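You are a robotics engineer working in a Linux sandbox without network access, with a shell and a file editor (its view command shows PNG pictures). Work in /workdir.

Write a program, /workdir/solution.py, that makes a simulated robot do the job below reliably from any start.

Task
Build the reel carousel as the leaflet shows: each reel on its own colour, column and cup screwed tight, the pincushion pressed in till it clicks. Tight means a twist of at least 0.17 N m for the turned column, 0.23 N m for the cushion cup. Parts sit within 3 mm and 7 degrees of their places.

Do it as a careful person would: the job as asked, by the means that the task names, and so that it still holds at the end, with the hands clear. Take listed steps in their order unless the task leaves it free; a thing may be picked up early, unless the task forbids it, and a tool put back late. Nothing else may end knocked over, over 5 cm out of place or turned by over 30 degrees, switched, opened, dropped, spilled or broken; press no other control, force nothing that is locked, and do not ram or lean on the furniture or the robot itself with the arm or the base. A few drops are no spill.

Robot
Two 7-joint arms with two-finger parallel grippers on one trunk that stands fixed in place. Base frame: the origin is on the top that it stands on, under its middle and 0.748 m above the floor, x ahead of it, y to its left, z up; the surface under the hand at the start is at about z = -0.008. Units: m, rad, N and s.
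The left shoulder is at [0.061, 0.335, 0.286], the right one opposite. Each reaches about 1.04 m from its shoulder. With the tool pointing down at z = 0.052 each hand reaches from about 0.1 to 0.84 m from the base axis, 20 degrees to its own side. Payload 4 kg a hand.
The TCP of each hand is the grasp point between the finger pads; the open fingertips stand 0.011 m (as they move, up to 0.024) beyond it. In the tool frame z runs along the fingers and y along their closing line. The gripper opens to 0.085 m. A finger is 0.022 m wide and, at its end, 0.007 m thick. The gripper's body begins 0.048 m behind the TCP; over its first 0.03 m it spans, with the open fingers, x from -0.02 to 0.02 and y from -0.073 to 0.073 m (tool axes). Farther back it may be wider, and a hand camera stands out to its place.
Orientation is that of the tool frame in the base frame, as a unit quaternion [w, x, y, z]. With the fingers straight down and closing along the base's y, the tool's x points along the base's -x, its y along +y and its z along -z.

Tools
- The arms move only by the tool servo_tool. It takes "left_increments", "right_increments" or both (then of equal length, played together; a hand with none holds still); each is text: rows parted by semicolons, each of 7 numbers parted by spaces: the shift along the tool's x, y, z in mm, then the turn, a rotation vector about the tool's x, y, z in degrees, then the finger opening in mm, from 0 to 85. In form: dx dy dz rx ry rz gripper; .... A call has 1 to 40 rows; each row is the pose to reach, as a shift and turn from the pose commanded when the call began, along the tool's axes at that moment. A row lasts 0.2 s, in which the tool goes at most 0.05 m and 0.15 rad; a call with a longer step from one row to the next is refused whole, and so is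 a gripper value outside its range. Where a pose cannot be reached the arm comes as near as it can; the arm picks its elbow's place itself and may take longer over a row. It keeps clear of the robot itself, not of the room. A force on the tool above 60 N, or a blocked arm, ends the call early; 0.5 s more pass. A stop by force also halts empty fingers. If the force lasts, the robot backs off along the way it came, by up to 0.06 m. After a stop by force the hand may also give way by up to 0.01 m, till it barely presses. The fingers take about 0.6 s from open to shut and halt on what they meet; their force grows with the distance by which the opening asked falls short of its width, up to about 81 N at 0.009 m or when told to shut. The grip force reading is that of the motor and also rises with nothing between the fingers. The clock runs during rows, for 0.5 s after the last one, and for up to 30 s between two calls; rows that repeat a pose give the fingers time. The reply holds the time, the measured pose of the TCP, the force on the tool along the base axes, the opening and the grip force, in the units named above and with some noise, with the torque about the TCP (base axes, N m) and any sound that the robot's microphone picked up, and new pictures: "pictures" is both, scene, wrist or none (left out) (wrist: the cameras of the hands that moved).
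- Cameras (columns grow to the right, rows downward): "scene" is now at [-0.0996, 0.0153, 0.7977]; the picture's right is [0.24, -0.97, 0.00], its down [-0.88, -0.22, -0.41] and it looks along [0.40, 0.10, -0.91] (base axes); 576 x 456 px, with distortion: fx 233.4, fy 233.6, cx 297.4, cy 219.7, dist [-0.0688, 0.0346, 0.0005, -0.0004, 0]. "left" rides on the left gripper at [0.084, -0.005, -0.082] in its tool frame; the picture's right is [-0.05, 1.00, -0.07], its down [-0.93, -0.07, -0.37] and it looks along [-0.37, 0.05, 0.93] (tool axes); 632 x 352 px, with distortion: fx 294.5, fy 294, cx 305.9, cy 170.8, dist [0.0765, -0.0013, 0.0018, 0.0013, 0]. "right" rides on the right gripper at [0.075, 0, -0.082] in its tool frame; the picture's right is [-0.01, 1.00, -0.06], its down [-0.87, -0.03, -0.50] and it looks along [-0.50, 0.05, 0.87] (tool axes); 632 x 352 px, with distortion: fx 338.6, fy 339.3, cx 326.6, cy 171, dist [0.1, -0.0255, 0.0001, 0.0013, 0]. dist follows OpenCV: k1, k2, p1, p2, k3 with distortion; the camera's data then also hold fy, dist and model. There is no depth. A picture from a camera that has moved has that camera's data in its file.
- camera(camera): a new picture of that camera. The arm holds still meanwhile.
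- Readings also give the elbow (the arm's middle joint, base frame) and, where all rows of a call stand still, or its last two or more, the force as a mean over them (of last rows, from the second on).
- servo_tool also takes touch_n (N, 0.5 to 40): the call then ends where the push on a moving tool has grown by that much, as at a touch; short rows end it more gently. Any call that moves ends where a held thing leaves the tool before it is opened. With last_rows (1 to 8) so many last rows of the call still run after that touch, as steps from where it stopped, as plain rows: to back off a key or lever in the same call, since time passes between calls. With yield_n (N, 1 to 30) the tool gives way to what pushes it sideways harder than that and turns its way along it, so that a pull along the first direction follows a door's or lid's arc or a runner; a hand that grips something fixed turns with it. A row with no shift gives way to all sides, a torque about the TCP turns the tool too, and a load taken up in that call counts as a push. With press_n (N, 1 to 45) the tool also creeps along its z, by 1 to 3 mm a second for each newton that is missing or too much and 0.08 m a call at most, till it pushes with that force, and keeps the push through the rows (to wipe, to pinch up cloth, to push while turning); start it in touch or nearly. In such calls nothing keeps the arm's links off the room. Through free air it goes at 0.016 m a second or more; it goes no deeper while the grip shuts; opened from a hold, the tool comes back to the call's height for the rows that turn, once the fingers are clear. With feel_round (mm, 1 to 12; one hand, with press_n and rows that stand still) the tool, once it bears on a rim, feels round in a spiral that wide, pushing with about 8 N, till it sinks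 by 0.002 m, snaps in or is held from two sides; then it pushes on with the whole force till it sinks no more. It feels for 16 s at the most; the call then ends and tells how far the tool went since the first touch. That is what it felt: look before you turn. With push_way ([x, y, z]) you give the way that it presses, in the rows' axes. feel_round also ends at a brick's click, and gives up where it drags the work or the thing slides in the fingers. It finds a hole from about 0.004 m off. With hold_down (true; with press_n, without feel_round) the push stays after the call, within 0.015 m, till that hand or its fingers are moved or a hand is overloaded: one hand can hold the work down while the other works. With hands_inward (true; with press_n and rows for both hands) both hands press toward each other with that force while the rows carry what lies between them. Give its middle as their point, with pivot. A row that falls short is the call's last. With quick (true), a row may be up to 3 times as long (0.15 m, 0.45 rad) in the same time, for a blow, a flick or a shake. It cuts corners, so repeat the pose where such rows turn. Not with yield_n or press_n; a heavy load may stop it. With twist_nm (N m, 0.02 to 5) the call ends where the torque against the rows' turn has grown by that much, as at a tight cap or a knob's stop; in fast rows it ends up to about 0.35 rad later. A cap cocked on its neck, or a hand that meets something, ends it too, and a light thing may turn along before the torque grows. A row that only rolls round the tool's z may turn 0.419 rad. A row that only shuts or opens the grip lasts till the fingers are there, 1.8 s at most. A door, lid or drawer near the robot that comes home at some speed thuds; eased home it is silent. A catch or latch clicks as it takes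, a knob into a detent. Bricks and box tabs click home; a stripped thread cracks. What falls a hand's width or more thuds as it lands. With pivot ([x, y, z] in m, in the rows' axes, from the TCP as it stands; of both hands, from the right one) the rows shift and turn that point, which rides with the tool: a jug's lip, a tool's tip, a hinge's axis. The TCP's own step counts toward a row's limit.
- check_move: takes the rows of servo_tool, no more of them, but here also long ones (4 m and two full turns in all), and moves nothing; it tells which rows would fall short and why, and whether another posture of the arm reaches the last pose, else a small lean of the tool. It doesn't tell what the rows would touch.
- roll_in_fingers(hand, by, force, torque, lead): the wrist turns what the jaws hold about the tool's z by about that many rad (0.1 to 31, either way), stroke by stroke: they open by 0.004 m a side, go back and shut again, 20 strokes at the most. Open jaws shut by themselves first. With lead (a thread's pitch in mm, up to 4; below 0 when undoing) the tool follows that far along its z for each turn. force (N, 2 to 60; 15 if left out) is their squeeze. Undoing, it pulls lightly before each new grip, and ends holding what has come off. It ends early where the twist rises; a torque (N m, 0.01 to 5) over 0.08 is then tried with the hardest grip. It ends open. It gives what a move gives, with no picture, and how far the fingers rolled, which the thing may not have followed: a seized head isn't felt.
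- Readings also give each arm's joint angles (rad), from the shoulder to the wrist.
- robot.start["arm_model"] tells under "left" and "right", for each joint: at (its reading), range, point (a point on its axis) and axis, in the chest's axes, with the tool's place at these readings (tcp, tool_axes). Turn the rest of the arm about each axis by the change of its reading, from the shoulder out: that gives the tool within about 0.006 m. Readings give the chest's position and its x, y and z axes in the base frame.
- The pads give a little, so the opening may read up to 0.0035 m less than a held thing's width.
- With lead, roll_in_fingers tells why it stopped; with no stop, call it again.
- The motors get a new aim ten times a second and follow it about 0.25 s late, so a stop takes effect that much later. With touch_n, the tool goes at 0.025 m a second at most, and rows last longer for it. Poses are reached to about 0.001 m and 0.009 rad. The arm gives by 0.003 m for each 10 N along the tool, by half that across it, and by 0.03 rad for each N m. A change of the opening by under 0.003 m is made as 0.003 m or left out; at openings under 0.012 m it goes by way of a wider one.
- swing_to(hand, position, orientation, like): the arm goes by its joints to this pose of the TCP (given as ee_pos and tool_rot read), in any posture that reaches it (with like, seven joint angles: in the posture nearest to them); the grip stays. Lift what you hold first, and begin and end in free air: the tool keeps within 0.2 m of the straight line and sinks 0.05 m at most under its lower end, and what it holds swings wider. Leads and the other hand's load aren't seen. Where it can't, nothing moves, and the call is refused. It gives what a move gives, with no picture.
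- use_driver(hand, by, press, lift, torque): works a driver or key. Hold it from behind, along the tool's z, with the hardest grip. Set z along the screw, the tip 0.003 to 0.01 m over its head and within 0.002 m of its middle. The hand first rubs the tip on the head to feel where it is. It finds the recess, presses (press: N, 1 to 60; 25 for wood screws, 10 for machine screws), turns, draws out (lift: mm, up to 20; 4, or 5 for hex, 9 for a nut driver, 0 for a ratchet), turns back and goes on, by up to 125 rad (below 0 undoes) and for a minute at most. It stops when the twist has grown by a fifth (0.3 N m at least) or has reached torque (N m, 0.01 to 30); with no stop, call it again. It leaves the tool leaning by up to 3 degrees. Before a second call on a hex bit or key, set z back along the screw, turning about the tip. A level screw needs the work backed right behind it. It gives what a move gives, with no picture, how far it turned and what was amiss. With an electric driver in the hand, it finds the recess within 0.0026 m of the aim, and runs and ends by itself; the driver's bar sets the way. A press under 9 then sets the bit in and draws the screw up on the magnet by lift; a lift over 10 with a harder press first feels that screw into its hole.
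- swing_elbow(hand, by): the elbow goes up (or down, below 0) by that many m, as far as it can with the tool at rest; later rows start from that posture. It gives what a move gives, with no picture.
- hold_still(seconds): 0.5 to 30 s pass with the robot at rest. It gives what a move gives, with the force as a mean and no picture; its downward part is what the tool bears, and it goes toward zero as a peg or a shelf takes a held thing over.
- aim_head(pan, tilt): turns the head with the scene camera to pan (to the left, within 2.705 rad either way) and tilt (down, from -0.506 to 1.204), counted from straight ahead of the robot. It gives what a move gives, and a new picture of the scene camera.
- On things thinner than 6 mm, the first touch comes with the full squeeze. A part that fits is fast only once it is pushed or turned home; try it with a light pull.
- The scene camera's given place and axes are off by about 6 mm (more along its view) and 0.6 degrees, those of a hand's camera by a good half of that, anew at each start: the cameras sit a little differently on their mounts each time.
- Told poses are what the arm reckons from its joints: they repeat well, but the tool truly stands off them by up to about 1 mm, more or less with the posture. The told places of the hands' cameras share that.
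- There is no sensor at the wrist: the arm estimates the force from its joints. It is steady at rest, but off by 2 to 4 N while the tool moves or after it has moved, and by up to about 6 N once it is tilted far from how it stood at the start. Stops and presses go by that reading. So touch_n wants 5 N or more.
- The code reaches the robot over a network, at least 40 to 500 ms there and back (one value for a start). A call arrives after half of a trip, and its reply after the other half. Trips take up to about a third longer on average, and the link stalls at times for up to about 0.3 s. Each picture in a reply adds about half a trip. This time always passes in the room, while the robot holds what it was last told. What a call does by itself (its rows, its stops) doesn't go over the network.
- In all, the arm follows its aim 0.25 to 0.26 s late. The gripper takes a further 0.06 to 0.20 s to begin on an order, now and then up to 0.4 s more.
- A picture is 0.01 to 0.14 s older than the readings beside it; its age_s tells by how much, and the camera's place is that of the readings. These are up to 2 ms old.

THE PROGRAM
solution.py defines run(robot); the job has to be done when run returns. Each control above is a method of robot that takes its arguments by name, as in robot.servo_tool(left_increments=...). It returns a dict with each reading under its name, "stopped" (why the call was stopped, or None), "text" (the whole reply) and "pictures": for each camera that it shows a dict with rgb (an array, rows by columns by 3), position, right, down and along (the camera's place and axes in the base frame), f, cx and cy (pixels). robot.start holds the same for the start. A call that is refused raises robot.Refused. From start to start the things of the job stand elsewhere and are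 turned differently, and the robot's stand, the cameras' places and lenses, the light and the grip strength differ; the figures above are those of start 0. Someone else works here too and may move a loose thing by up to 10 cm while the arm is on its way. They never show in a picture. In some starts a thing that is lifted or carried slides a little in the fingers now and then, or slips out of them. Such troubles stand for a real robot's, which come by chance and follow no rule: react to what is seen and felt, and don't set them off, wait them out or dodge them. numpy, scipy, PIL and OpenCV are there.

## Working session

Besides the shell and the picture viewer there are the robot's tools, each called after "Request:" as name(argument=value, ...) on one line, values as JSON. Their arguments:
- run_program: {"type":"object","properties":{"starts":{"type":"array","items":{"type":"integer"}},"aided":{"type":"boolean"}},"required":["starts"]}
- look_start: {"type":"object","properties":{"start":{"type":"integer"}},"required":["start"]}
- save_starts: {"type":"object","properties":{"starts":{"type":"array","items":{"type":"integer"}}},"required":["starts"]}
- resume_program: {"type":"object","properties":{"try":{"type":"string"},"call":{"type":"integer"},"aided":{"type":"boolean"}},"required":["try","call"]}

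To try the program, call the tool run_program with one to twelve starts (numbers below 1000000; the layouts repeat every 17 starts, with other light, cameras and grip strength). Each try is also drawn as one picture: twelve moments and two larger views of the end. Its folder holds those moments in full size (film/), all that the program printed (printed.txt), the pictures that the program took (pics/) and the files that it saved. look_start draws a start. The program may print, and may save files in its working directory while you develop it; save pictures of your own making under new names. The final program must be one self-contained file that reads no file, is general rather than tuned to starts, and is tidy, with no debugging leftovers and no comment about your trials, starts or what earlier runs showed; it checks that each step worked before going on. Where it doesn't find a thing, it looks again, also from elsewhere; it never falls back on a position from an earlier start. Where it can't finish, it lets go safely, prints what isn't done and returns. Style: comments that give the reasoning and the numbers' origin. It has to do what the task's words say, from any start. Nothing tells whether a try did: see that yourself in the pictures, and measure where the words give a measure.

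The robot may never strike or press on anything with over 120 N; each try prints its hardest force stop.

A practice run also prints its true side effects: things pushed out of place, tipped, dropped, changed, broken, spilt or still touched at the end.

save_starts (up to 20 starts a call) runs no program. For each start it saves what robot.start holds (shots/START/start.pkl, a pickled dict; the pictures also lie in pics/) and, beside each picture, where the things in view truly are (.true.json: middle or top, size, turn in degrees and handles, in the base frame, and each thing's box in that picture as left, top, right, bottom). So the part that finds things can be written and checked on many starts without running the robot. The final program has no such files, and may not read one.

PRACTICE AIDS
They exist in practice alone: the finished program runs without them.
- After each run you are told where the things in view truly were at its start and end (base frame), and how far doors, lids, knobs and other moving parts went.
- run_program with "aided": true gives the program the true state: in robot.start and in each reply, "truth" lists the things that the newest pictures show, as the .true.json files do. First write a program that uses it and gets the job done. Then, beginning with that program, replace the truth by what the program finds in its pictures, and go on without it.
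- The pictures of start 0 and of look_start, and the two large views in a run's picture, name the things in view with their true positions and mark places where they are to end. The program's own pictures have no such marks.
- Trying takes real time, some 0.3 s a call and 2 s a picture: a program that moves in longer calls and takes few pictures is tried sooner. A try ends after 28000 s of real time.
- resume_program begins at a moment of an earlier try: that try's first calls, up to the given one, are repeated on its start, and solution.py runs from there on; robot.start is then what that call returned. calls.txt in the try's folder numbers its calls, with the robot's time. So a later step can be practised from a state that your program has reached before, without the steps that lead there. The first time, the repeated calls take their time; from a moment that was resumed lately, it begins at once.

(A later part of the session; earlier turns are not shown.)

```bash
cd /workdir; cat dev/src/g_room.py dev/src/h_arm.py
```

```text
# ---------------------------------------------------------------- the room

class Room:
    """Walls, and whatever stands on the table without being a known part of the kit.

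    A sight line that ends on bare table is empty, so each picture carves free space out of
    a stack of level grids.
    """

    CELL = 0.005
    LOW = np.array([-0.25, -1.3])
    SHAPE = (250, 540)
    # Floors of the layers; the last value is above the leaflets, the tallest things here.
    LEVELS = np.array([0, 0.02, 0.04, 0.065, 0.09, 0.12, 0.16, 0.2, 0.25, 0.3])
    CARVED = 7

    def __init__(self):
        self.cells = np.float32(self.LOW + self.CELL * np.moveaxis(np.indices(self.SHAPE), 0, -1))
        self.free = np.zeros((len(self.LEVELS) - 1,) + self.SHAPE, bool)
        self.unexplained = np.ones(self.SHAPE, np.uint8)
        self.floor = -0.005
        self.walls, self.top, self.distances = [], None, None

    def carve(self, view, reach, erode):
        table = cv2.erode(view.table, np.ones((erode, erode), np.uint8))
        box = self.index(view.at[:2] + np.array([[-reach, -reach], [reach, reach]]))
        window = slice(*box[0]), slice(*box[1])
        cells = self.cells[window]
        for free, height in zip(self.free, self.LEVELS[:self.CARVED]):
            points = np.dstack([cells, np.full(cells.shape[:2], self.floor + height, np.float32)])
            free[window] |= view.sample(table, view.project(points)) > 0

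    def index(self, points):
        index = np.int32((points[..., :2] - self.LOW) / self.CELL + 0.5)
        return tuple(np.moveaxis(np.clip(index, 0, np.subtract(self.SHAPE, 1)), -1, 0))

    def find_walls(self):
        """The table's front edge gives its axes; walls stand along its other edges."""
        seen = ndimage.binary_opening(self.free[0], np.ones((7, 7)))
        labels = ndimage.label(seen)[0]
        large = np.bincount(labels.ravel()) * self.CELL**2 > 0.008
        points = self.cells[seen & large[labels]]
        hull = cv2.approxPolyDP(cv2.convexHull(points), 0.008, True)[:, 0]
        edges = np.roll(hull, -1, 0) - hull
        middles = hull + edges / 2
        at_front = (middles[:, 0] < 0.25) & (middles[:, 0] > self.LOW[0] + 0.02)
        edge = edges[(np.abs(edges[:, 1]) * at_front).argmax()]
        along = unit(edge) * np.sign(edge[1])
        back = np.array([along[1], -along[0]])
        self.walls = [(way, (points @ way).max()) for way in (along, -along, back)]
        self.top = self.cells @ back > (points @ back).min()
        for way, limit in self.walls:
            self.top &= self.cells @ way < limit

    def explain(self, middle, radius):
        """Notes that a known thing, and its shadow, hides the table here."""
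        row, column = self.index(middle)
        cv2.circle(self.unexplained, (int(column), int(row)), int((radius + 0.016) / self.CELL), 0, -1)

    def rebuild(self):
        """Works out the distance to foreign things in each layer."""
        taken = ndimage.binary_opening(self.top & ~self.free[0] & self.unexplained, np.ones((4, 4)))
        # What hides the table right up to the back is a leaflet; it rises by 1.4 in 1.
        bare = ndimage.binary_opening(self.top & ~taken, np.ones((4, 4)))
        hidden = np.cumsum(bare[::-1], 0)[::-1] == 0
        ramp = 1.5 * self.CELL * np.cumsum(hidden & self.top, 0)
        # Its upper corners, like the windmill's sails, stand out beyond the footprint.
        ramp = np.maximum(ramp, ndimage.maximum_filter1d(ramp, 15, 1) - 0.06)
        things = taken & ~hidden
        apart = cv2.distanceTransform(np.uint8(~things), cv2.DIST_L2, 3) * self.CELL
        self.distances = []
        for layer, (free, height) in enumerate(zip(self.free, self.LEVELS)):
            full = ramp > height
            if layer < self.CARVED:
                full |= apart <= min(height, 0.04)
            outside, inside = (cv2.distanceTransform(np.uint8(cells), cv2.DIST_L2, 5)
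                               for cells in (free | ~full, full & ~free))
            self.distances.append(outside - inside)
        self.distances = np.stack(self.distances, -1) * self.CELL

    def wall_gap(self, balls):
        return min((limit - balls[:, :2] @ way - balls[:, 3]).min() for way, limit in self.walls)

    def thing_gap(self, balls):
        above = balls[:, 2:3] - self.floor - self.LEVELS[1:]
        return (corner_gap(self.distances[self.index(balls)], above) - balls[:, 3:]).min()


# ---------------------------------------------------------------- moving

class Link:
    """The robot and its newest readings."""

    def __init__(self, robot):
        self.robot, self.readings, self.clicks = robot, robot.start, 0

    def call(self, control, **arguments):
        try:
            reply = getattr(self.robot, control)(**arguments)
        except self.robot.Refused as refusal:
            raise Trouble(f"{control} was refused: {refusal}") from None
        self.clicks += any(sound in str(reply.get("heard")) for sound in ("snap", "click"))
        if "left_ee_pos" in reply:
            self.readings = reply
        return reply


class Arm:
    """One arm: its readings, its camera's calibration and what it holds."""

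    # A little under a row's limits, as rows count from the commanded pose, not the measured one.
    ROW_SHIFT, ROW_TURN = 0.044, 0.135

    def __init__(self, link, hand):
        self.link, self.hand = link, hand
        self.opening = min(self.width, WIDE_OPEN)
        self.correction = np.zeros(6)
        picture = link.robot.start["pictures"][hand]
        self.lens_at = (picture["position"] - self.at) @ self.axes
        self.lens_axes = self.axes.T @ np.c_[picture["right"], picture["down"], picture["along"]]
        # A camera's exposure is fixed; if it is far too bright, the other hand has to look instead.
        self.dazzled = (picture["rgb"].max(-1) > WHITE).mean() > 0.2
        self.load, self.bumps = None, []

    def reading(self, name):
        return np.array(self.link.readings[f"{self.hand}_{name}"])

    @property
    def at(self):
        return self.reading("ee_pos")

    @property
    def axes(self):
        return Rotation.from_quat(np.roll(self.reading("tool_rot"), -1)).as_matrix()

    @property
    def width(self):
        return float(self.reading("width"))

    @property
    def pose(self):
        x, y, z = self.axes.T
        return Pose(self.at, np.arctan2(y[0], -y[1]), np.arctan2(-x[2], -z[2]))

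    def balls(self):
        elbow, wrist = self.reading("elbow"), self.pose.wrist
        return np.vstack([stand_balls(self.hand), rod(SHOULDER[self.hand], elbow, 0.06, 10),
                          rod(elbow, wrist, 0.055, 8),
                          placed(hand_balls(min(self.width, WIDE_OPEN)), self.at, self.axes)])

    def rows(self, rows, **options):
        """Plays rows of shift and rotation vector in the tool's axes, at the present opening."""
        text = ";".join(" ".join(f"{value:.3f}" for value in
                                 (*np.divide(row[:3], MM), *np.degrees(row[3:]), self.opening / MM))
                        for row in rows)
        reply = self.link.call("servo_tool", **{f"{self.hand}_increments": text}, **options)
        for line in reply["text"].splitlines():
            if "out of reach" in line:
                raise Trouble(line)
        return reply

    def play(self, poses, rest=0, **options):
        """Goes through poses that lie a row apart; returns why it was stopped, or None."""
        poses = list(poses) + [poses[-1]] * rest
        for first in range(0, len(poses), 40):
            at, axes = self.at, self.axes
            rows = [np.r_[(pose.at - at) @ axes, Rotation.from_matrix(axes.T @ pose.axes).as_rotvec()]
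                    for pose in poses[first:first + 40]]
            stopped = self.rows(rows, **options)["stopped"]
            if stopped:
                return stopped
        return None

    def straight(self, goal, step=ROW_SHIFT, **options):
        start = self.pose
        turn, tip = wrap(goal.heading - start.heading), goal.lean - start.lean
        count = int(max(norm(goal.at - start.at) / step, np.hypot(turn, tip) / self.ROW_TURN)) + 1
        return self.play([Pose(start.at + (goal.at - start.at) * f, start.heading + turn * f,
                               start.lean + tip * f) for f in np.arange(1, count + 1) / count],
                         **options)

    def roll(self, angle, lead=0.0, step=0.4, rest=0, **options):
        """Turns about the tool's z, clockwise as seen from the wrist, sinking by lead a turn."""
        turns = np.r_[np.linspace(0, angle, int(abs(angle) / step) + 2)[1:], [angle] * rest]
        return self.rows([(0, 0, lead * turn / (2 * np.pi), 0, 0, turn) for turn in turns],
                         **options)["stopped"]

    def grip(self, opening, rise=0.0):
        self.opening = float(np.clip(opening, 0, WIDE_OPEN))
        self.rows([(*rise * UP @ self.axes, 0, 0, 0)])

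    def polar(self, pose):
        """The wrist's distance and bearing from the shoulder, the height, the roll and the lean.

        The roll is the heading counted from the arm's own bearing, so between two such poses
        the wrist never has to go through the end of its range.
        """
        reach = pose.wrist - SHOULDER[self.hand]
        return np.array([norm(reach[:2]), bearing(reach), pose.at[2],
                         wrap(pose.heading - bearing(reach)), pose.lean])

    def sweep(self, start, goal):
        """Poses a row apart between two polar ones, with the wrist on an arc round the shoulder."""
        def plain(radius, swing, height, roll, lean):
            at = radius * level(swing) - WRIST_TO_TCP * np.sin(lean) * level(swing + roll)
            return Pose(np.r_[(SHOULDER[self.hand] + at)[:2], height], swing + roll, lean)

        count = 1
        while True:
            poses = [plain(*values) for values in np.linspace(start, goal, count + 1)]
            excess = max(max(norm(b.at - a.at) / self.ROW_SHIFT,
                             np.hypot(b.heading - a.heading, b.lean - a.lean) / self.ROW_TURN)
                         for a, b in zip(poses, poses[1:]))
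            if excess <= 1:
                return poses[1:] if excess > 0.02 else []
            count = max(count + 1, int(count * excess))


class Mover:
    """Plans and makes the arms' moves through free air."""

    ROOMY = 0.022

    def __init__(self, link, room, parts):
        self.link, self.room, self.parts = link, room, parts
        self.arms = {hand: Arm(link, hand) for hand in SIDE}
        self.dice = np.random.default_rng(0)

    def other(self, arm):
        return next(other for other in self.arms.values() if other is not arm)

    def rest_pose(self, arm):
        """High over the other arm's work, and swung outward as far as the wall allows."""
        for swing in np.radians(np.arange(75, -40, -10)) * SIDE[arm.hand]:
            at = SHOULDER[arm.hand] * [1, 1, 0] + 0.38 * level(swing) + 0.46 * UP
            pose = Pose(at, swing, 0.0)
            if self.room.wall_gap(placed(hand_balls(WIDE_OPEN), at, pose.axes)) > 0.04:
                break
        return pose

    def gauge(self, arm, opening, load=None, skip=(), alone=False):
        """A function that gives the arm's gaps at a pose: to the end of its reach, to walls, to
        foreign things, to parts, to the robot, to the table and to where it has bumped.

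        The other arm is taken to be at rest, or where it is if this one moves alone.
        """
        other = self.other(arm)
        if alone:
            body = other.balls()
        else:
            rest = self.rest_pose(other)
            elbow = posture(other.hand, rest).elbow
            body = np.vstack([stand_balls(other.hand), rod(SHOULDER[other.hand], elbow, 0.06, 10),
                              rod(elbow, rest.wrist, 0.055, 8), rod(rest.wrist, rest.at, 0.08, 6)])
        body = np.vstack([body, MAST])
        stand = stand_balls(arm.hand)
        own = hand_balls(opening)
        own = np.vstack([own, load.balls()]) if load else own
        cylinders = cylinders_of(part for part in self.parts if part not in skip)
        # The fingertips and the load may come right down to the table; the rest may not.
        bulky = own[:, 3] > 0.01

        def gaps(pose):
            elbow, slack, _ = posture(arm.hand, pose)
            if slack < 0:
                return np.r_[slack / 4 - 0.005, np.ones(6)]
            hand = placed(own, pose.at, pose.axes)
            upper = rod(SHOULDER[arm.hand], elbow, 0.05, 9)
            whole = np.vstack([hand, upper[3:], rod(elbow, pose.wrist, 0.06, 6)])
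            # What no picture has shown to be empty is only likely to be in the way.
            foreign = self.room.thing_gap(whole) + 0.004
            return np.array([slack / 4 - 0.005, self.room.wall_gap(whole), max(foreign, 0.3 * foreign),
                             cylinder_gap(hand, cylinders),
                             min(gap(whole, body), gap(hand, np.vstack([stand, upper]))),
                             (hand[bulky, 2] - hand[bulky, 3]).min() - self.room.floor,
                             min((norm(pose.at - bump) - 0.04 for bump in arm.bumps), default=1)])

        return gaps

    def route(self, arm, goal, gauge):
        """Up, across and down; if no height leaves room, the two corners are moved by trial."""
        ends = np.array([arm.polar(arm.pose), arm.polar(goal)])
        tight = [(gauge(pose), pose.at) for pose in (arm.pose, goal)]

        def spare(pose):
            # Near its ends a route cannot be roomier than the ends are themselves.
            wanted = self.ROOMY
            for gaps, at in tight:
                if norm((pose.at - at)[:2]) < 0.12:
                    wanted = np.minimum(wanted, gaps - 0.002 + 0.15 * norm((pose.at - at)[:2]))
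            # At -1, no more than a sixth of the wanted gap is left.
            return ((gauge(pose) - wanted) / np.maximum(wanted / 1.2, 0.004)).min()

        # 0.16 m takes the fingers over any loose part, also one that has been moved unseen.
        usual = min(ends[:, 2].max(), 0.16)
        heights = np.r_[np.arange(usual, 0.48, 0.035), np.arange(usual, ends[:, 2].min() - 0.035, -0.035)[1:]]
        best, best_corners, most = None, ends, -np.inf
        for trial in range(400):
            if trial < len(heights):
                corners = ends.copy()
                corners[:, 2] = np.maximum(ends[:, 2], heights[trial])
            else:
                between = ends[0] + (ends[1] - ends[0]) * np.sort(self.dice.random((2, 1)), 0)
                corners = self.dice.normal(best_corners if trial % 2 else between + [0, 0, 0.05, 0, 0],
                                           self.dice.random((2, 1)) * [0.1, 0.25, 0.1, 0.7, 0.3])
            stops, least = [ends[0], *corners, ends[1]], np.inf
            # The arm lags by about a row, so it waits that long at a corner in order not to cut it.
            legs = [arm.sweep(a, b) for a, b in zip(stops, stops[1:])]
            poses = [pose for leg in legs for pose in leg + leg[-1:]]
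            for k in self.dice.permutation(len(poses)):
                least = min(least, spare(poses[k]))
                if least < most:
                    break
            if least >= 0:
                return poses or [goal]
            if least > most:
                best, best_corners, most = poses, corners, least
        if most < -1:
            raise NoWay(f"the {arm.hand} hand finds no free way")
        return best

    def follow(self, arm, goal, alone):
        """The plans count on the elbow being up, but the arm lets it drift out by up to 0.03 m
        a row. So the nearer a wall is, the more often the elbow is checked and set right."""
        def leeway(elbow):
            return self.room.wall_gap(np.r_[elbow, 0.055][None])

        gauge = self.gauge(arm, max(arm.opening, min(arm.width, WIDE_OPEN)), arm.load, alone=alone)
        poses = [arm.pose] + self.route(arm, goal, gauge)
        elbows, done = [posture(arm.hand, pose).elbow for pose in poses], 0
        while True:
            elbow = arm.reading("elbow")
            drift = leeway(elbows[done]) - leeway(elbow)
            if drift > max(0.015, leeway(elbow) - 0.05) or norm(elbows[done] - elbow) > 0.16:
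                self.square_up(arm)
                drift = 0
            if done + 1 == len(poses):
                return
            leg = next((k for k, ahead in enumerate(elbows[done + 2:], 1)
                        if leeway(ahead) < min(drift + 0.03 * (k + 1), 0.25)), len(poses) - done - 1)
            stopped = arm.play(poses[done + 1:done + 1 + leg])
            done += leg
            if stopped:
                if "left the tool" not in stopped:
                    self.back_off(arm, poses)
                raise Trouble(f"the {arm.hand} hand was stopped on its way: {stopped}")

    def back_off(self, arm, poses):
        """Goes a little way back from something unseen; later routes keep away from the spot."""
        reached = np.argmin([norm(pose.at - arm.at) + 0.1 * norm(pose.axes - arm.axes).sum() for pose in poses])
        arm.bumps.append(poses[min(reached + 1, len(poses) - 1)].at)
        arm.straight(poses[max(reached - 2, 0)], 15 * MM)

    def square_up(self, arm):
        """Brings the joints to the elbow-up posture, in steps so that the hand all but stands.

        If they are wound up against each other, that would swing the arm wide; then the
        elbow is only raised.
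        """
        now, (elbow, _, goal) = arm.reading("joint angles"), posture(arm.hand, arm.pose)
        apart, upright = abs(goal - now), abs(goal[1]) < 0.1
        pose = {"position": arm.at.tolist(), "orientation": arm.reading("tool_rot").tolist()}
        with suppress(Trouble):
            if apart[3 if upright else 0:].max() > np.pi / 2:
                self.link.call("swing_elbow", hand=arm.hand, by=float(elbow[2] - arm.reading("elbow")[2] + 0.02))
                return
            for joints in np.linspace(now, goal, int(apart.max() / 0.5) + 2)[1:]:
                self.link.call("swing_to", hand=arm.hand, like=joints.tolist(), **pose)

    def unwind_shoulder(self, arm, alone):
        """Joints 1 and 3 can wind up against each other when the upper arm passes upright.

        Only with the upper arm upright again can they be turned back.
        """
        side, swing, joints = SIDE[arm.hand], arm.polar(arm.pose)[1], posture(arm.hand, arm.pose).joints
        if joints[1] > 0.07 and abs(arm.reading("joint angles")[0] - joints[0]) > np.pi / 2:
            swing = side * np.clip(side * swing, -1, side * self.rest_pose(arm).heading)
            upright = SHOULDER[arm.hand] * [1, 1, 0] + 0.316 * level(swing) + 0.36 * UP
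            self.follow(arm, Pose(upright, swing, 0.0), alone)
            self.square_up(arm)

    def travel(self, arm, goal, alone=False):
        if not alone:
            self.park(self.other(arm))
        self.unwind_shoulder(arm, alone)
        self.follow(arm, goal, alone)

    def leave_start(self):
        """Brings the arms to rest from the start, where a wrist may be near its roll's end."""
        for arm in sorted(self.arms.values(), key=lambda arm: -arm.at[1] * SIDE[arm.hand]):
            roll, pose = arm.reading("joint angles")[6], arm.pose
            excess = SIDE[arm.hand] * (roll - np.clip(roll, -1.5, 1.5))
            if excess * arm.polar(pose)[3] > 0:
                arm.straight(pose._replace(heading=pose.heading + excess))
            self.park(arm)

    def park(self, arm):
        rest = self.rest_pose(arm)
        if norm(arm.at - rest.at) > 0.06:
            self.travel(arm, rest, alone=True)
```

```bash
cd /workdir; cat dev/src/i_eyes.py
```

```text
# ---------------------------------------------------------------- keeping track

# In the order in which they are told apart: what is found is left out of the next search.
KIT = {HOLDER: 1, SHELF: 1, REEL: 6, COLUMN: 1, CUSHION: 1, CUP: 1, DOWEL: 6, THIMBLE: 2}
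ANY_HEIGHT = np.diag([0.01, 0.01, 0.01, 0, 0, 0.1])[[0, 1, 2, 5]]


class Eyes:
    """Takes the pictures and keeps the list of parts true to them."""

    def __init__(self, link, room, mover, parts):
        self.link, self.room, self.mover, self.parts = link, room, mover, parts
        self.tints, self.stations, self.fallen = {}, [UP], set()
        self.base, self.discs, self.arm = None, None, None
        for middle in (np.zeros(3), *SHOULDER.values()):
            room.explain(middle, 0.06)

    def view(self, camera, reply):
        arm = self.mover.arms.get(camera)
        view = View(reply["pictures"][camera], arm.correction if arm else np.zeros(6))
        view.cover_balls(np.vstack([MAST] + [stand_balls(camera) if other is arm else other.balls()
                                             for other in self.mover.arms.values()]))
        if arm:
            view.cover_fingers(arm.at, arm.axes, min(arm.width, WIDE_OPEN), 1.5 * MM)
            self.stations.append(view.at)
            self.arm = arm
        view.find_table(self.tints.get(camera))
        self.tints.setdefault(camera, view.table_tint)
        return view

    def picture(self, arm):
        return self.view(arm.hand, self.link.call("camera", camera=arm.hand))

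    def overview(self, reply):
        view = self.view("scene", reply)
        self.room.carve(view, 2.0, 2)
        self.room.find_walls()
        self.room.rebuild()
        return view

    def turn_head(self, pan):
        return self.overview(self.link.call("aim_head", pan=pan, tilt=1.1))

    def look_at(self, target, distance, arm=None, wish=None):
        """A view of the target: steep, cheap to reach and from a new side, or as wished.

        A wish is the hand's roll and lean, and how far off the picture's middle the target is.
        """
        options = []
        for arm in [each for each in self.mover.arms.values() if arm in (None, each) and not each.dazzled]:
            own, now = bearing(target - SHOULDER[arm.hand]), arm.pose
            rolled = wrap(now.heading - bearing(now.wrist - SHOULDER[arm.hand]))
            for roll, lean in product(np.arange(-2.5, 2.6, 0.5), np.arange(-1.05, 0.8, 0.35)):
                axes = Pose(target, own + roll, lean).axes
                for side, farther in product((0, -0.4, 0.4), (1, 1.25, 1.6)):
                    ray = axes @ arm.lens_axes @ unit(np.array([side, -0.1, 1]))
                    eye = target - farther * distance * ray
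                    pose = Pose(eye - axes @ arm.lens_at, own + roll, lean)
                    if wish:
                        cost = np.abs(np.subtract((roll, lean, side), wish)) @ [1, 4, 1]
                    else:
                        cost = (4 * (1 + ray[2]) + abs(side) + 0.5 * abs(lean) + 0.15 * abs(roll - rolled)
                                + 2 * norm(pose.at - now.at) + 3 * bool(arm.load)
                                + (norm(eye - self.stations[-4:]) < 0.4 * distance).sum())
                    if ray[2] < -0.5 and pose.at[2] > self.room.floor + 0.12:
                        options.append((cost + 3 * farther, arm, pose, eye))
        gauges = {arm: self.mover.gauge(arm, WIDE_OPEN, arm.load) for arm in self.mover.arms.values()}
        body = np.vstack([MAST, *map(stand_balls, SIDE)])
        barred = []
        for _, arm, pose, eye in sorted(options, key=lambda option: option[0]):
            if len(barred) > 5 or any(norm(eye - other) < 0.08 for other in barred):
                continue
            if gauges[arm](pose).min() > 0.02 and gap(rod(eye, target, 0.01, 14)[:-1], body) > 0:
                if not arm.load:
                    arm.opening = WIDE_OPEN
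                try:
                    self.mover.travel(arm, pose)
                    return self.picture(arm)
                except NoWay:
                    barred.append(eye)
        raise NoWay("no camera can get a look at the place")

    def places(self, view, reach=0.56):
        """A fine grid over the stretch of table that the view shows well."""
        places = disc_of(min(reach, 0.9), 3 * MM) + [*view.at[:2], self.room.floor]
        rays = view.at - places
        places = places[(norm(rays) < np.minimum(reach, 1.8 * rays[:, 2]))
                        & self.room.top[self.room.index(places)]]
        return places[view.shows(view.project(places[:, None] + 0.01 * UP))[:, 0]]

    def spot_base(self):
        """The base as the head sees it, or a hand if the robot hides it from the head."""
        ahead = self.link.robot.start["head pan, tilt"][0]
        for view in chain(map(self.turn_head, (ahead, ahead - 0.6, ahead + 0.6)),
                          self.survey(0.5 * level(ahead), lambda cells: ~self.room.free[0][cells])):
            places = self.places(view, 1.3)
            # The kit's size varies by some 8 %.
            found = [result for size in np.arange(0.91, 1.11, 0.03) * MM
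                     for result in detect(view, BASE, size, places)]
            base, match, _ = best_of(found + [(None, 0, 0)])
            if match > 0.5:
                return base
        raise Trouble("the base is not to be seen")

    def go_round(self, arm, base):
        """Up to five very different views of the base, each with the base fitted to it alone."""
        sightings = []
        for distance, roll, lean, side in [(0.27, 2, 0, 0.4), (0.26, 1, -0.7, -0.4), (0.36, 0, 0.35, 0.4),
                                           (0.26, -1, -0.7, 0.4), (0.27, -2, 0, -0.4)]:
            with suppress(NoWay):
                view = self.look_at(base.middle, distance, arm, (roll, lean, side))
                guesses = [base.moved((base.middle - view.at) * k) for k in np.arange(-0.09, 0.1, 0.015)]
                guess = best_of(slide(view, guess, disc_of(0.03, 0.002)) for guess in guesses)[0]
                seen = fit(view, fit(view, guess, ANY_HEIGHT), ANY_HEIGHT)
                if Outline(view, seen).match() > 0.5:
                    sightings.append((view, seen))
        return sightings

    def get_ready(self):
        """Finds the base, calibrates both hands' cameras and takes stock of the parts."""
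        self.parts[:] = [self.spot_base()]
        self.update_room()
        sightings = [self.go_round(arm, self.parts[0]) for arm in self.mover.arms.values()]
        if max(map(len, sightings)) < 4:
            raise Trouble("the hands' cameras don't see enough of the base")
        base, corrections = calibrate(sightings)
        views = [view for view, _ in sum(sightings, [])]
        if min(Outline(view, base).match() for view in views) < 0.6:
            raise Trouble("the views of the base don't agree")
        for arm, correction in zip(self.mover.arms.values(), corrections):
            arm.correction = correction
        self.base, self.parts[:], self.room.floor = base, [base], base.foot[2]
        colours = np.nanmedian([disc_colours(view, base) for view in views], 0)
        self.discs = name_colours(colours, list(THREADS))
        for view in reversed(views):
            self.notice(view)

    def update_room(self):
        for row in cylinders_of(self.parts):
            self.room.explain(row[:3], max(row[6], row[7] * norm(row[3:5])))
        self.room.rebuild()

    def others(self, part):
        loads = [arm.load.carried(arm.at, arm.axes) for arm in self.mover.arms.values() if arm.load]
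        return [other for other in self.parts if other is not part] + loads

    def missing(self, kind):
        return KIT[kind] - sum(part.kind is kind for part in self.others(None))

    def loose(self, *kinds):
        return [part for part in self.parts if part.kind in kinds and not part.seated]

    def forget(self, part):
        """The holder and the dowels in it are found, and doubted, as one."""
        group = self.loose(HOLDER) + [dowel for dowel in self.loose(DOWEL) if dowel.plumb]
        gone = group if part in group else [part]
        self.parts[:] = [other for other in self.parts if other not in gone]

    def notice(self, view):
        """Forgets the parts that have gone from their places, and adds those that are new."""
        for holder in self.loose(HOLDER):
            if norm(holder.middle - view.at) < 0.5 and bareness(view, holder).max() > 0.6:
                self.forget(holder)
        for part in self.loose(*KIT):
            screens = self.others(part)
            if norm(part.middle - view.at) > 0.5 or Outline(view, part, screens).share < 0.7:
                continue
            match = slide(view, part, disc_of(0.004, 0.001), screens)[1]
            if match < 0.22:
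                self.forget(part)
            elif part.kind is REEL and match > 0.5:
                part.thread.extend(thread_colours(view, part, screens))
        wanted = [kind for kind in KIT if self.missing(kind) > 0]
        places = self.places(view) if wanted else None
        for kind in wanted:
            if kind is not DOWEL or DOWEL in self.fallen:
                self.admit(view, detect(view, kind, self.base.size, places, self.others(None),
                                        kind in self.fallen))
        self.room.carve(view, 0.5, 3)
        self.update_room()

    def admit(self, view, found):
        for part, match, score in sorted(found, key=lambda result: -result[1] ** 2 * result[2]):
            # A thimble mirrors the table, so its outline is the faintest.
            sure = match * score > (0.33 if part.kind in (THIMBLE, COLUMN, HOLDER) else 0.42)
            if sure and stands_apart(part, self.parts) and self.missing(part.kind) > 0:
                self.add(view, part)

    def add(self, view, part):
        if part.kind is REEL:
            part.thread = list(thread_colours(view, part, self.parts))
        if part.kind is SHELF:
            part = turn_to_pegs(view, part, self.parts)
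        part.doubtful = part.tilt > 0.01 and not (part.kind in (DOWEL, REEL) and abs(part.axis[2]) < 0.01)
        self.parts.append(part)
        if part.kind is HOLDER:
            # The dowels that are not elsewhere are in the slots that show them best.
            self.forget(part)
            dowels = sorted(dowels_in(part), key=lambda dowel: -Outline(view, dowel, [part]).match())
            self.parts += [part] + dowels[:self.missing(DOWEL)]

    def survey(self, focus, promise=lambda cells: 1):
        """Yields views of the table, from the focus outward, where its cells promise most."""
        cells = self.room.cells[::6, ::6][(self.room.top & (self.room.distances[..., 5] > 0))[::6, ::6]]
        cells = np.c_[cells, np.full(len(cells), self.room.floor)]
        cells = cells[np.minimum(*(norm(cells - shoulder) for shoulder in SHOULDER.values())) < 0.8]
        nearness = np.exp(-(norm(cells[:, None] - cells) / 0.1) ** 2)
        hope = promise(self.room.index(cells)) / (1 + (norm((cells - focus)[:, :2]) / 0.3) ** 3)
        for _ in range(14):
            best = (nearness @ hope).argmax()
            hope *= 1 - 0.7 * nearness[best]
            with suppress(NoWay):
                view = self.look_at(cells[best], 0.36)
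                # A part counts as seen only with all of it in the picture.
                whole = view.shows(view.project(cells[:, None] + 0.04 * level(around(6)) + 0.02 * UP))
                hope[whole.all(1) & (norm(cells - view.at) < 0.52)] *= 0.06
                self.room.carve(view, 0.5, 3)
                self.update_room()
                yield view

    def search(self, kinds, focus):
        """Looks over the table till no part of these kinds is missing; tells whether it got there."""
        views = self.survey(focus)
        while any(map(self.missing, kinds)):
            view = next(views, None)
            if view is None:
                return False
            self.notice(view)
        return True

    def confirm(self, view, part):
        """Measures a loose part anew in a close view; forgets it if it isn't there."""
        screens = self.others(part)
        near = settle(view, part, 0.003, [0], screens)
        far = settle(view, part, 0.01, unknown_turns(part), screens)
        # A chance match has to be much better than that at the known place to count.
        seen, match = best_of((pose, Outline(view, pose, screens).match() - doubt)
                              for pose, doubt in ((near, 0), (far, 0.1)))
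        if match > (0.33 if part.kind is THIMBLE else 0.42):
            part.become(seen)
        else:
            self.forget(part)
        self.notice(view)
        if part not in self.parts:
            raise Trouble(f"the {part.kind.name} is not where it was")

    def rummage(self, kind, focus, seats):
        """Looks for a fallen part, also on and against the others, where it may lie anyhow.

        Its height is not known there, so two views have to agree on it.
        """
        wanted, sightings = self.missing(kind), []
        for _ in range(3):
            view = self.look_at(focus, 0.28)
            self.sight_base(view)
            self.notice(view)
            if self.missing(kind) < wanted:
                return
            anchors = []
            for point in np.vstack([part.balls()[:, :3] for part in self.parts]):
                point[2] = max(point[2], self.room.floor + 0.015) + kind.radius * MM / 2
                if (norm((point - focus)[:2]) < 0.16 and view.shows(view.project(point[None]))[0]
                        and all(norm((point - other) * [1, 1, 1.5]) > 0.055 for other in anchors)):
                    anchors.append(point)
            guesses = guess_poses(view, kind, self.base.size, anchors, self.parts)
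            slots = [dowel for holder in self.loose(HOLDER) for dowel in dowels_in(holder) if kind is DOWEL]
            guesses += [slide(view, seat, spread(disc_of(0.002, MM), UP, range(16)), self.parts)[0]
                        for seat in seats + slots]
            sightings.append((view, guesses))
            part, match = best_of([(None, 0)] + [triangulate([first, second], guesses, self.parts)
                                                 for (first, guesses), (second, _) in permutations(sightings, 2)
                                                 if view in (first, second)])
            if match > 0.44:
                self.add(view, come_to_rest(part, self.parts, self.room.floor))
                return

    def shift_base(self, seen):
        """What sits on the base goes along with it."""
        for part in self.parts:
            if part.seated:
                part.become(part.held(self.base.foot, self.base.axes).carried(seen.foot, seen.axes))
        self.base.become(seen)

    def sight_base(self, view):
        """Measures the base anew, if enough of it shows."""
        screens = self.others(self.base)
        if Outline(view, self.base, screens).share > 0.15:
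            seen = settle(view, self.base, 0.008, np.arange(-0.12, 0.13, 0.04), screens)
            if Outline(view, seen, screens).match() < 0.55:
                self.find_base()
                raise Trouble("the base was not where it had been")
            self.shift_base(seen)

    def find_base(self):
        """Finds the base after it may have been moved or turned far."""
        base, before, screens = self.base, copy(self.base), [part for part in self.parts if part.seated]
        for _ in range(3):
            view, results = self.look_at(base.middle, 0.34, self.arm), []
            for turn in unknown_turns(base):
                self.shift_base(before.turned(turn))
                results.append(slide(view, base, disc_of(0.11, 0.0025), screens))
            self.shift_base(best_of(results)[0])
            self.shift_base(settle(view, base, 0.004, [-0.04, 0, 0.04], screens))
            if Outline(view, base, screens).match() < 0.5:
                self.shift_base(before)
            elif Outline(view, base).share > 0.7:
                self.update_room()
                # Its outline is the same after each sixth of a turn; the colours tell which.
                apart = unlikeness(disc_colours(view, base, self.others(base)), self.discs)
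                sixth = np.argmin([np.nansum(np.sqrt(np.roll(apart, -k, 0).diagonal())) for k in range(6)])
                return self.shift_base(base.turned(around(6)[sixth]))
        raise Trouble("the base is not to be seen")

    def sight_seated(self, view, part, seat):
        """The part as it shows on or over its seat; None if it isn't there."""
        screens = self.others(part)
        if part.kind is SHELF:
            seat = turn_to_pegs(view, seat, screens)
        shifts = spread(disc_of(0.002, MM), UP, range(-2, 30))
        seen, match = slide(view, seat, shifts, screens, 0.12 * (shifts[:, 2] > 2.5 * MM))
        return fit(view, seen, ANY_HEIGHT * [[0.02], [0.02], [0.05], [1]], screens) if match > 0.35 else None

    def sight_load(self, view, arm):
        """Measures how the held part sits in the fingers.

        The jaws centre it, so it can only have slid along the pads, and most likely downward.
        """
        part, ahead = arm.load.carried(arm.at, arm.axes), level(arm.pose.heading)
        if Outline(view, part, self.parts).share > 0.3:
            shifts = disc_of(0.012, 0.0007, [ahead, UP])
            doubts = (np.minimum(50 * norm(shifts), 0.12) + 20 * abs(shifts @ ahead)
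                      + np.maximum(40 * shifts[:, 2], -4 * shifts[:, 2]))
            part = slide(view, part, shifts, self.parts, doubts)[0]
        freedom = np.array([[*ahead * 0.1 * MM, 0, 0, 0], [0, 0, 0, *part.axis * 0.05]])
        part = fit(view, part, freedom, self.parts)
        arm.load.become(part.held(arm.at, arm.axes))
        if part.kind is REEL:
            arm.load.thread.extend(thread_colours(view, part, self.parts))
```

```bash
cd /workdir; cat dev/src/j_plan.py
```

```text
# ---------------------------------------------------------------- choosing grips

def grasp_on(part, heading, lean):
    """The pose that has the part's axis 10 mm in from the pads' ends, or as near as its
    surroundings let the pads' lower corner come."""
    width, standing, lying = part.kind.grip
    if part.upright:
        centre, lowest = part.point(0, 0, standing + 8), part.point(0, 0, standing)[2]
    else:
        centre, lowest = part.point(0, 0, lying), part.bottom + 2 * MM
    tip, down = fingertip(width * part.size), Pose(centre, heading, lean).axes[:, 2]
    at = centre - (tip - 0.01) * down
    corner = at[2] + tip * down[2] - 0.011 * abs(np.sin(lean))
    return Pose(at + max(lowest - corner, 0) * UP, heading, lean)


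def placing(load, seat, heading):
    """The pose that sets the held part on the seat; a shelf's pegs decide the heading."""
    lean = wrap(np.arctan2(seat.axis @ level(heading), seat.axis[2]) - np.arctan2(load.axis[0], -load.axis[2]))
    if load.kind is SHELF and seat.seated:
        pegs = bearing(Pose(seat.foot, heading, lean).axes @ load.axes[:, 0])
        heading += wrap(2 * (seat.yaw - pegs)) / 2
    return Pose(seat.middle - Pose(seat.foot, heading, lean).axes @ load.middle, heading, lean)


def opening_for(part):
    return part.kind.grip[0] * part.size + 12 * MM


def headroom(part):
    """How far over its grasp the fingertips are well clear of the part."""
    if not part.upright:
        return (2 * part.kind.radius + 25) * part.size
    return max(part.kind.height - part.kind.grip[1] + 25, 50) * part.size


def cheapest(options):
    return min(options, key=lambda option: option[0])


class Planner:
    """Weighs poses: one point of cost is worth about 20 degrees of lean, or a 7 mm gap."""

    HEADINGS = around(24)
    DETOUR = 5

    def __init__(self, room, mover, parts):
        self.room, self.mover, self.parts = room, mover, parts
        self.failures = []

    def strain(self, arm, gauge, pose, rise):
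        cost = 1.5 * arm.dazzled
        for stage in (pose, pose.shifted(rise * UP)):
            least, slack = gauge(stage).min(), posture(arm.hand, stage).slack
            if least < -0.01 or slack < 0.1:
                return np.inf
            cost += (max(0.014 - least, 0) / 0.007) ** 2 + 4 * max(0.45 - slack, 0)
        for other, failed in self.failures:
            if other is arm and norm(failed.at - pose.at) < 0.03:
                cost += 2.5 * np.exp(-np.sum((failed.axes - pose.axes) ** 2) / 1.5)
        return cost

    def joined_to(self, seat):
        return [part for part in self.parts if part.kind not in (BASE, HOLDER)
                and cylinder_gap(seat.balls(), part.cylinders()) < MM]

    def gauge_at(self, arm, seat):
        """The gauge for a hand at a part that sits here, without the parts that carry it."""
        return self.mover.gauge(arm, opening_for(seat), skip=self.joined_to(seat))

    def stroke(self, arm, seat):
        """The first heading and the length of the longest clockwise turn of the hand over a seat."""
        gauge, own = self.gauge_at(arm, seat), bearing(seat.foot - SHOULDER[arm.hand])
        headings = own + np.arange(-2.4, 2.41, 0.1)
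        runs = ndimage.label([gauge(grasp_on(seat, heading, 0.0)).min() > 0.012 for heading in headings])[0]
        if not runs.any():
            return own, 0.0
        longest = headings[runs == np.bincount(runs)[1:].argmax() + 1]
        # Toward the ends of the wrist's range the arm swings its elbow out.
        longest = np.sort(longest[np.argsort(abs(longest - own))[:36]])
        return longest[-1], longest[-1] - longest[0]

    def way_in(self, arm, load, seat):
        """The cost and the pose of setting the load on the seat."""
        if seat.seated and load.doubtful:
            return np.inf, None
        headings = self.HEADINGS if seat.plumb else bearing(seat.axis) + around(2)
        poses, extra = [placing(load, seat, heading) for heading in headings], 0
        if seat.seated and load.kind in TIGHT:
            # A thread is started by rolling the wrist, so the part has to be on the tool's axis.
            first, length = self.stroke(arm, seat)
            poses, extra = [placing(load, seat, first)], 0.7 * (3.5 - length)
            if abs(poses[0].lean) > 0.06 or norm(load.foot[:2]) > 3 * MM or length < 0.8:
                return np.inf, None
        gauge, rise = self.gauge_at(arm, seat), headroom(seat)
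        own = bearing(seat.foot - SHOULDER[arm.hand])
        screens = cylinders_of(part for part in self.parts if norm((part.foot - seat.foot)[:2]) > 0.02)
        spots = seat.point(0, 0, seat.kind.height) + 0.012 * level(around(4))

        def cost(pose):
            # The hand's camera should see the seat from above it, past the column or the cushion.
            blind = hidden(spots, pose.at + rise * UP + pose.axes @ arm.lens_at, screens).mean()
            return self.strain(arm, gauge, pose, rise) + 0.1 * abs(wrap(pose.heading - own)) + 2 * blind

        return cheapest((cost(pose) + extra, pose) for pose in poses)

    def push(self, arm, part):
        """The cost, the arm and the pose of having the shut fingertips on the part's top."""
        gauge, now = self.mover.gauge(arm, 0.0, skip=self.joined_to(part)), arm.pose
        top = part.point(0, 0, part.kind.height)
        poses = [Pose(top, now.heading + turn, lean) for turn in around(12) for lean in (0, -0.3, 0.3)]
        poses = [pose.shifted(-fingertip(0) * pose.axes[:, 2]) for pose in poses]
        return cheapest((self.strain(arm, gauge, pose, 0.03) + 8 * abs(pose.lean) + 2 * norm(pose.at - now.at)
                         + 0.2 * abs(wrap(pose.heading - now.heading)), arm, pose) for pose in poses)

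    def grips(self, part):
        """The part and poses to take it with, in groups that leave it alike in the fingers."""
        if part.kind is SHELF and part.plumb:
            return [(part, [grasp_on(part, heading + turn, lean) for turn in (0, np.pi)])
                    for heading in self.HEADINGS[:12] for lean in np.arange(-0.75, 0.76, 0.25)]
        if part.plumb:
            return [(part, [grasp_on(part, heading, lean) for heading in self.HEADINGS])
                    for lean in np.arange(-1, 0.81, 0.2)]
        # The jaws have to close across its axis.
        ends = [part] + [part.moved(np.zeros(3), turn_by(np.pi * part.axes[:, 1]))] * (part.kind in (DOWEL, REEL))
        return [(end, [grasp_on(end, bearing(side * end.axis), side * lean)]) for end in ends
                for side in (1, -1) for lean in [*np.arange(-1.05, 1.1, 0.15), end.tilt]]

    def transfer(self, part, goal):
        """The cost of taking the part straight to the goal, the arm, the pose and the part as taken."""
        options = []
        for arm in self.mover.arms.values():
            gauge, now = self.mover.gauge(arm, opening_for(part)), arm.pose
            for end, poses in self.grips(part):
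                cost, pose = cheapest((self.strain(arm, gauge, pose, headroom(part)) + norm(pose.at - now.at)
                                       + 0.1 * abs(wrap(pose.heading - now.heading)), pose) for pose in poses)
                # The lean that is needed is best shared out between taking and setting down.
                later = placing(end.held(pose.at, pose.axes), goal, 0.0).lean * goal.plumb
                options.append((cost + 1.5 * abs(pose.lean + later), arm, pose, end))
        best = np.inf, None, None, part
        for cost, arm, pose, end in sorted(options, key=lambda option: option[0]):
            if cost < best[0] - 0.2:
                cost += self.way_in(arm, end.held(pose.at, pose.axes), goal)[0]
                best = cheapest([best, (cost, arm, pose, end)])
        return best

    def spots(self, part, seat):
        """The costs and places of some roomy spots on the table, on the way to the seat."""
        cells = self.room.cells[::5, ::5][self.room.top[::5, ::5]]
        spots = np.c_[cells, np.full(len(cells), self.room.floor)]
        awkward = np.min([abs(norm((spots - shoulder)[:, :2]) - 0.46) for shoulder in SHOULDER.values()], 0)
        costs = (2 * norm(spots - part.foot) + norm(spots - seat.foot)
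                 + 20 * np.maximum(np.maximum(0.15 - spots[:, 0], awkward - 0.15), 0))
        cylinders, options, chosen = cylinders_of(self.parts), [], []
        for k in np.argsort(costs)[:500]:
            ball = np.r_[spots[k] + 0.01 * UP, part.kind.radius * part.size][None]
            room = min(cylinder_gap(ball, cylinders), self.room.thing_gap(ball),
                       self.room.wall_gap(ball) - 0.03)
            if room > 0.012:
                options.append((costs[k] + 40 * max(0.07 - room, 0), k))
        for cost, k in sorted(options):
            if all(norm(spots[k] - other) > 0.09 for _, other in chosen):
                chosen.append((cost, spots[k]))
        return chosen[:10]

    def onward(self, part, seat, way_to):
        """Where the part goes next, and what way_to gives for that goal after the cost.

        If not to its seat, it goes to the table for a new grip: upright if possible, else on
        its side, turned so that it can be stood up from there.
        """
        best = *way_to(seat), seat
        if best[0] > self.DETOUR:
            spots, cylinders = self.spots(part, seat), cylinders_of(self.parts)
            upright = resting(part.kind, part.size, 0)
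            stops = [(cost, upright.moved(spot), seat) for cost, spot in spots]
            stops += [(cost + 2 * self.DETOUR, resting(part.kind, part.size, tilt, yaw).moved(spot),
                       upright.moved(spot)) for tilt in part.kind.tilts if 0 < tilt < min(part.tilt + 0.1, 2)
                      for cost, spot in spots[:3] for yaw in around(6)]
            for cost, stop, after in stops:
                if cost + self.DETOUR < best[0] - 2 and cylinder_gap(stop.balls(), cylinders) > 0.01:
                    more, *way = way_to(stop)
                    cost += self.DETOUR + more
                    if cost < best[0] - 1:
                        best = cheapest([best, (cost + min(self.transfer(stop, after)[0], 50), *way, stop)])
        if best[0] == np.inf:
            raise Trouble(f"there is no room to handle the {part.kind.name}")
        return best[1:]

    def grasp(self, part, seat):
        """The arm and the pose to take the part with, so that it can go on to its seat."""
        self.parts.remove(part)
        arm, pose, end, _ = self.onward(part, seat, lambda goal: self.transfer(part, goal))
        # A part that no hand can get at is left out of the list, and so is looked for anew.
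        self.parts.append(part)
        part.become(end)
        return arm, pose

    def delivery(self, arm, seat):
        """The pose and the goal to set the arm's load down at."""
        part = arm.load.carried(arm.at, arm.axes)
        return self.onward(part, seat, lambda goal: self.way_in(arm, arm.load, goal))
```

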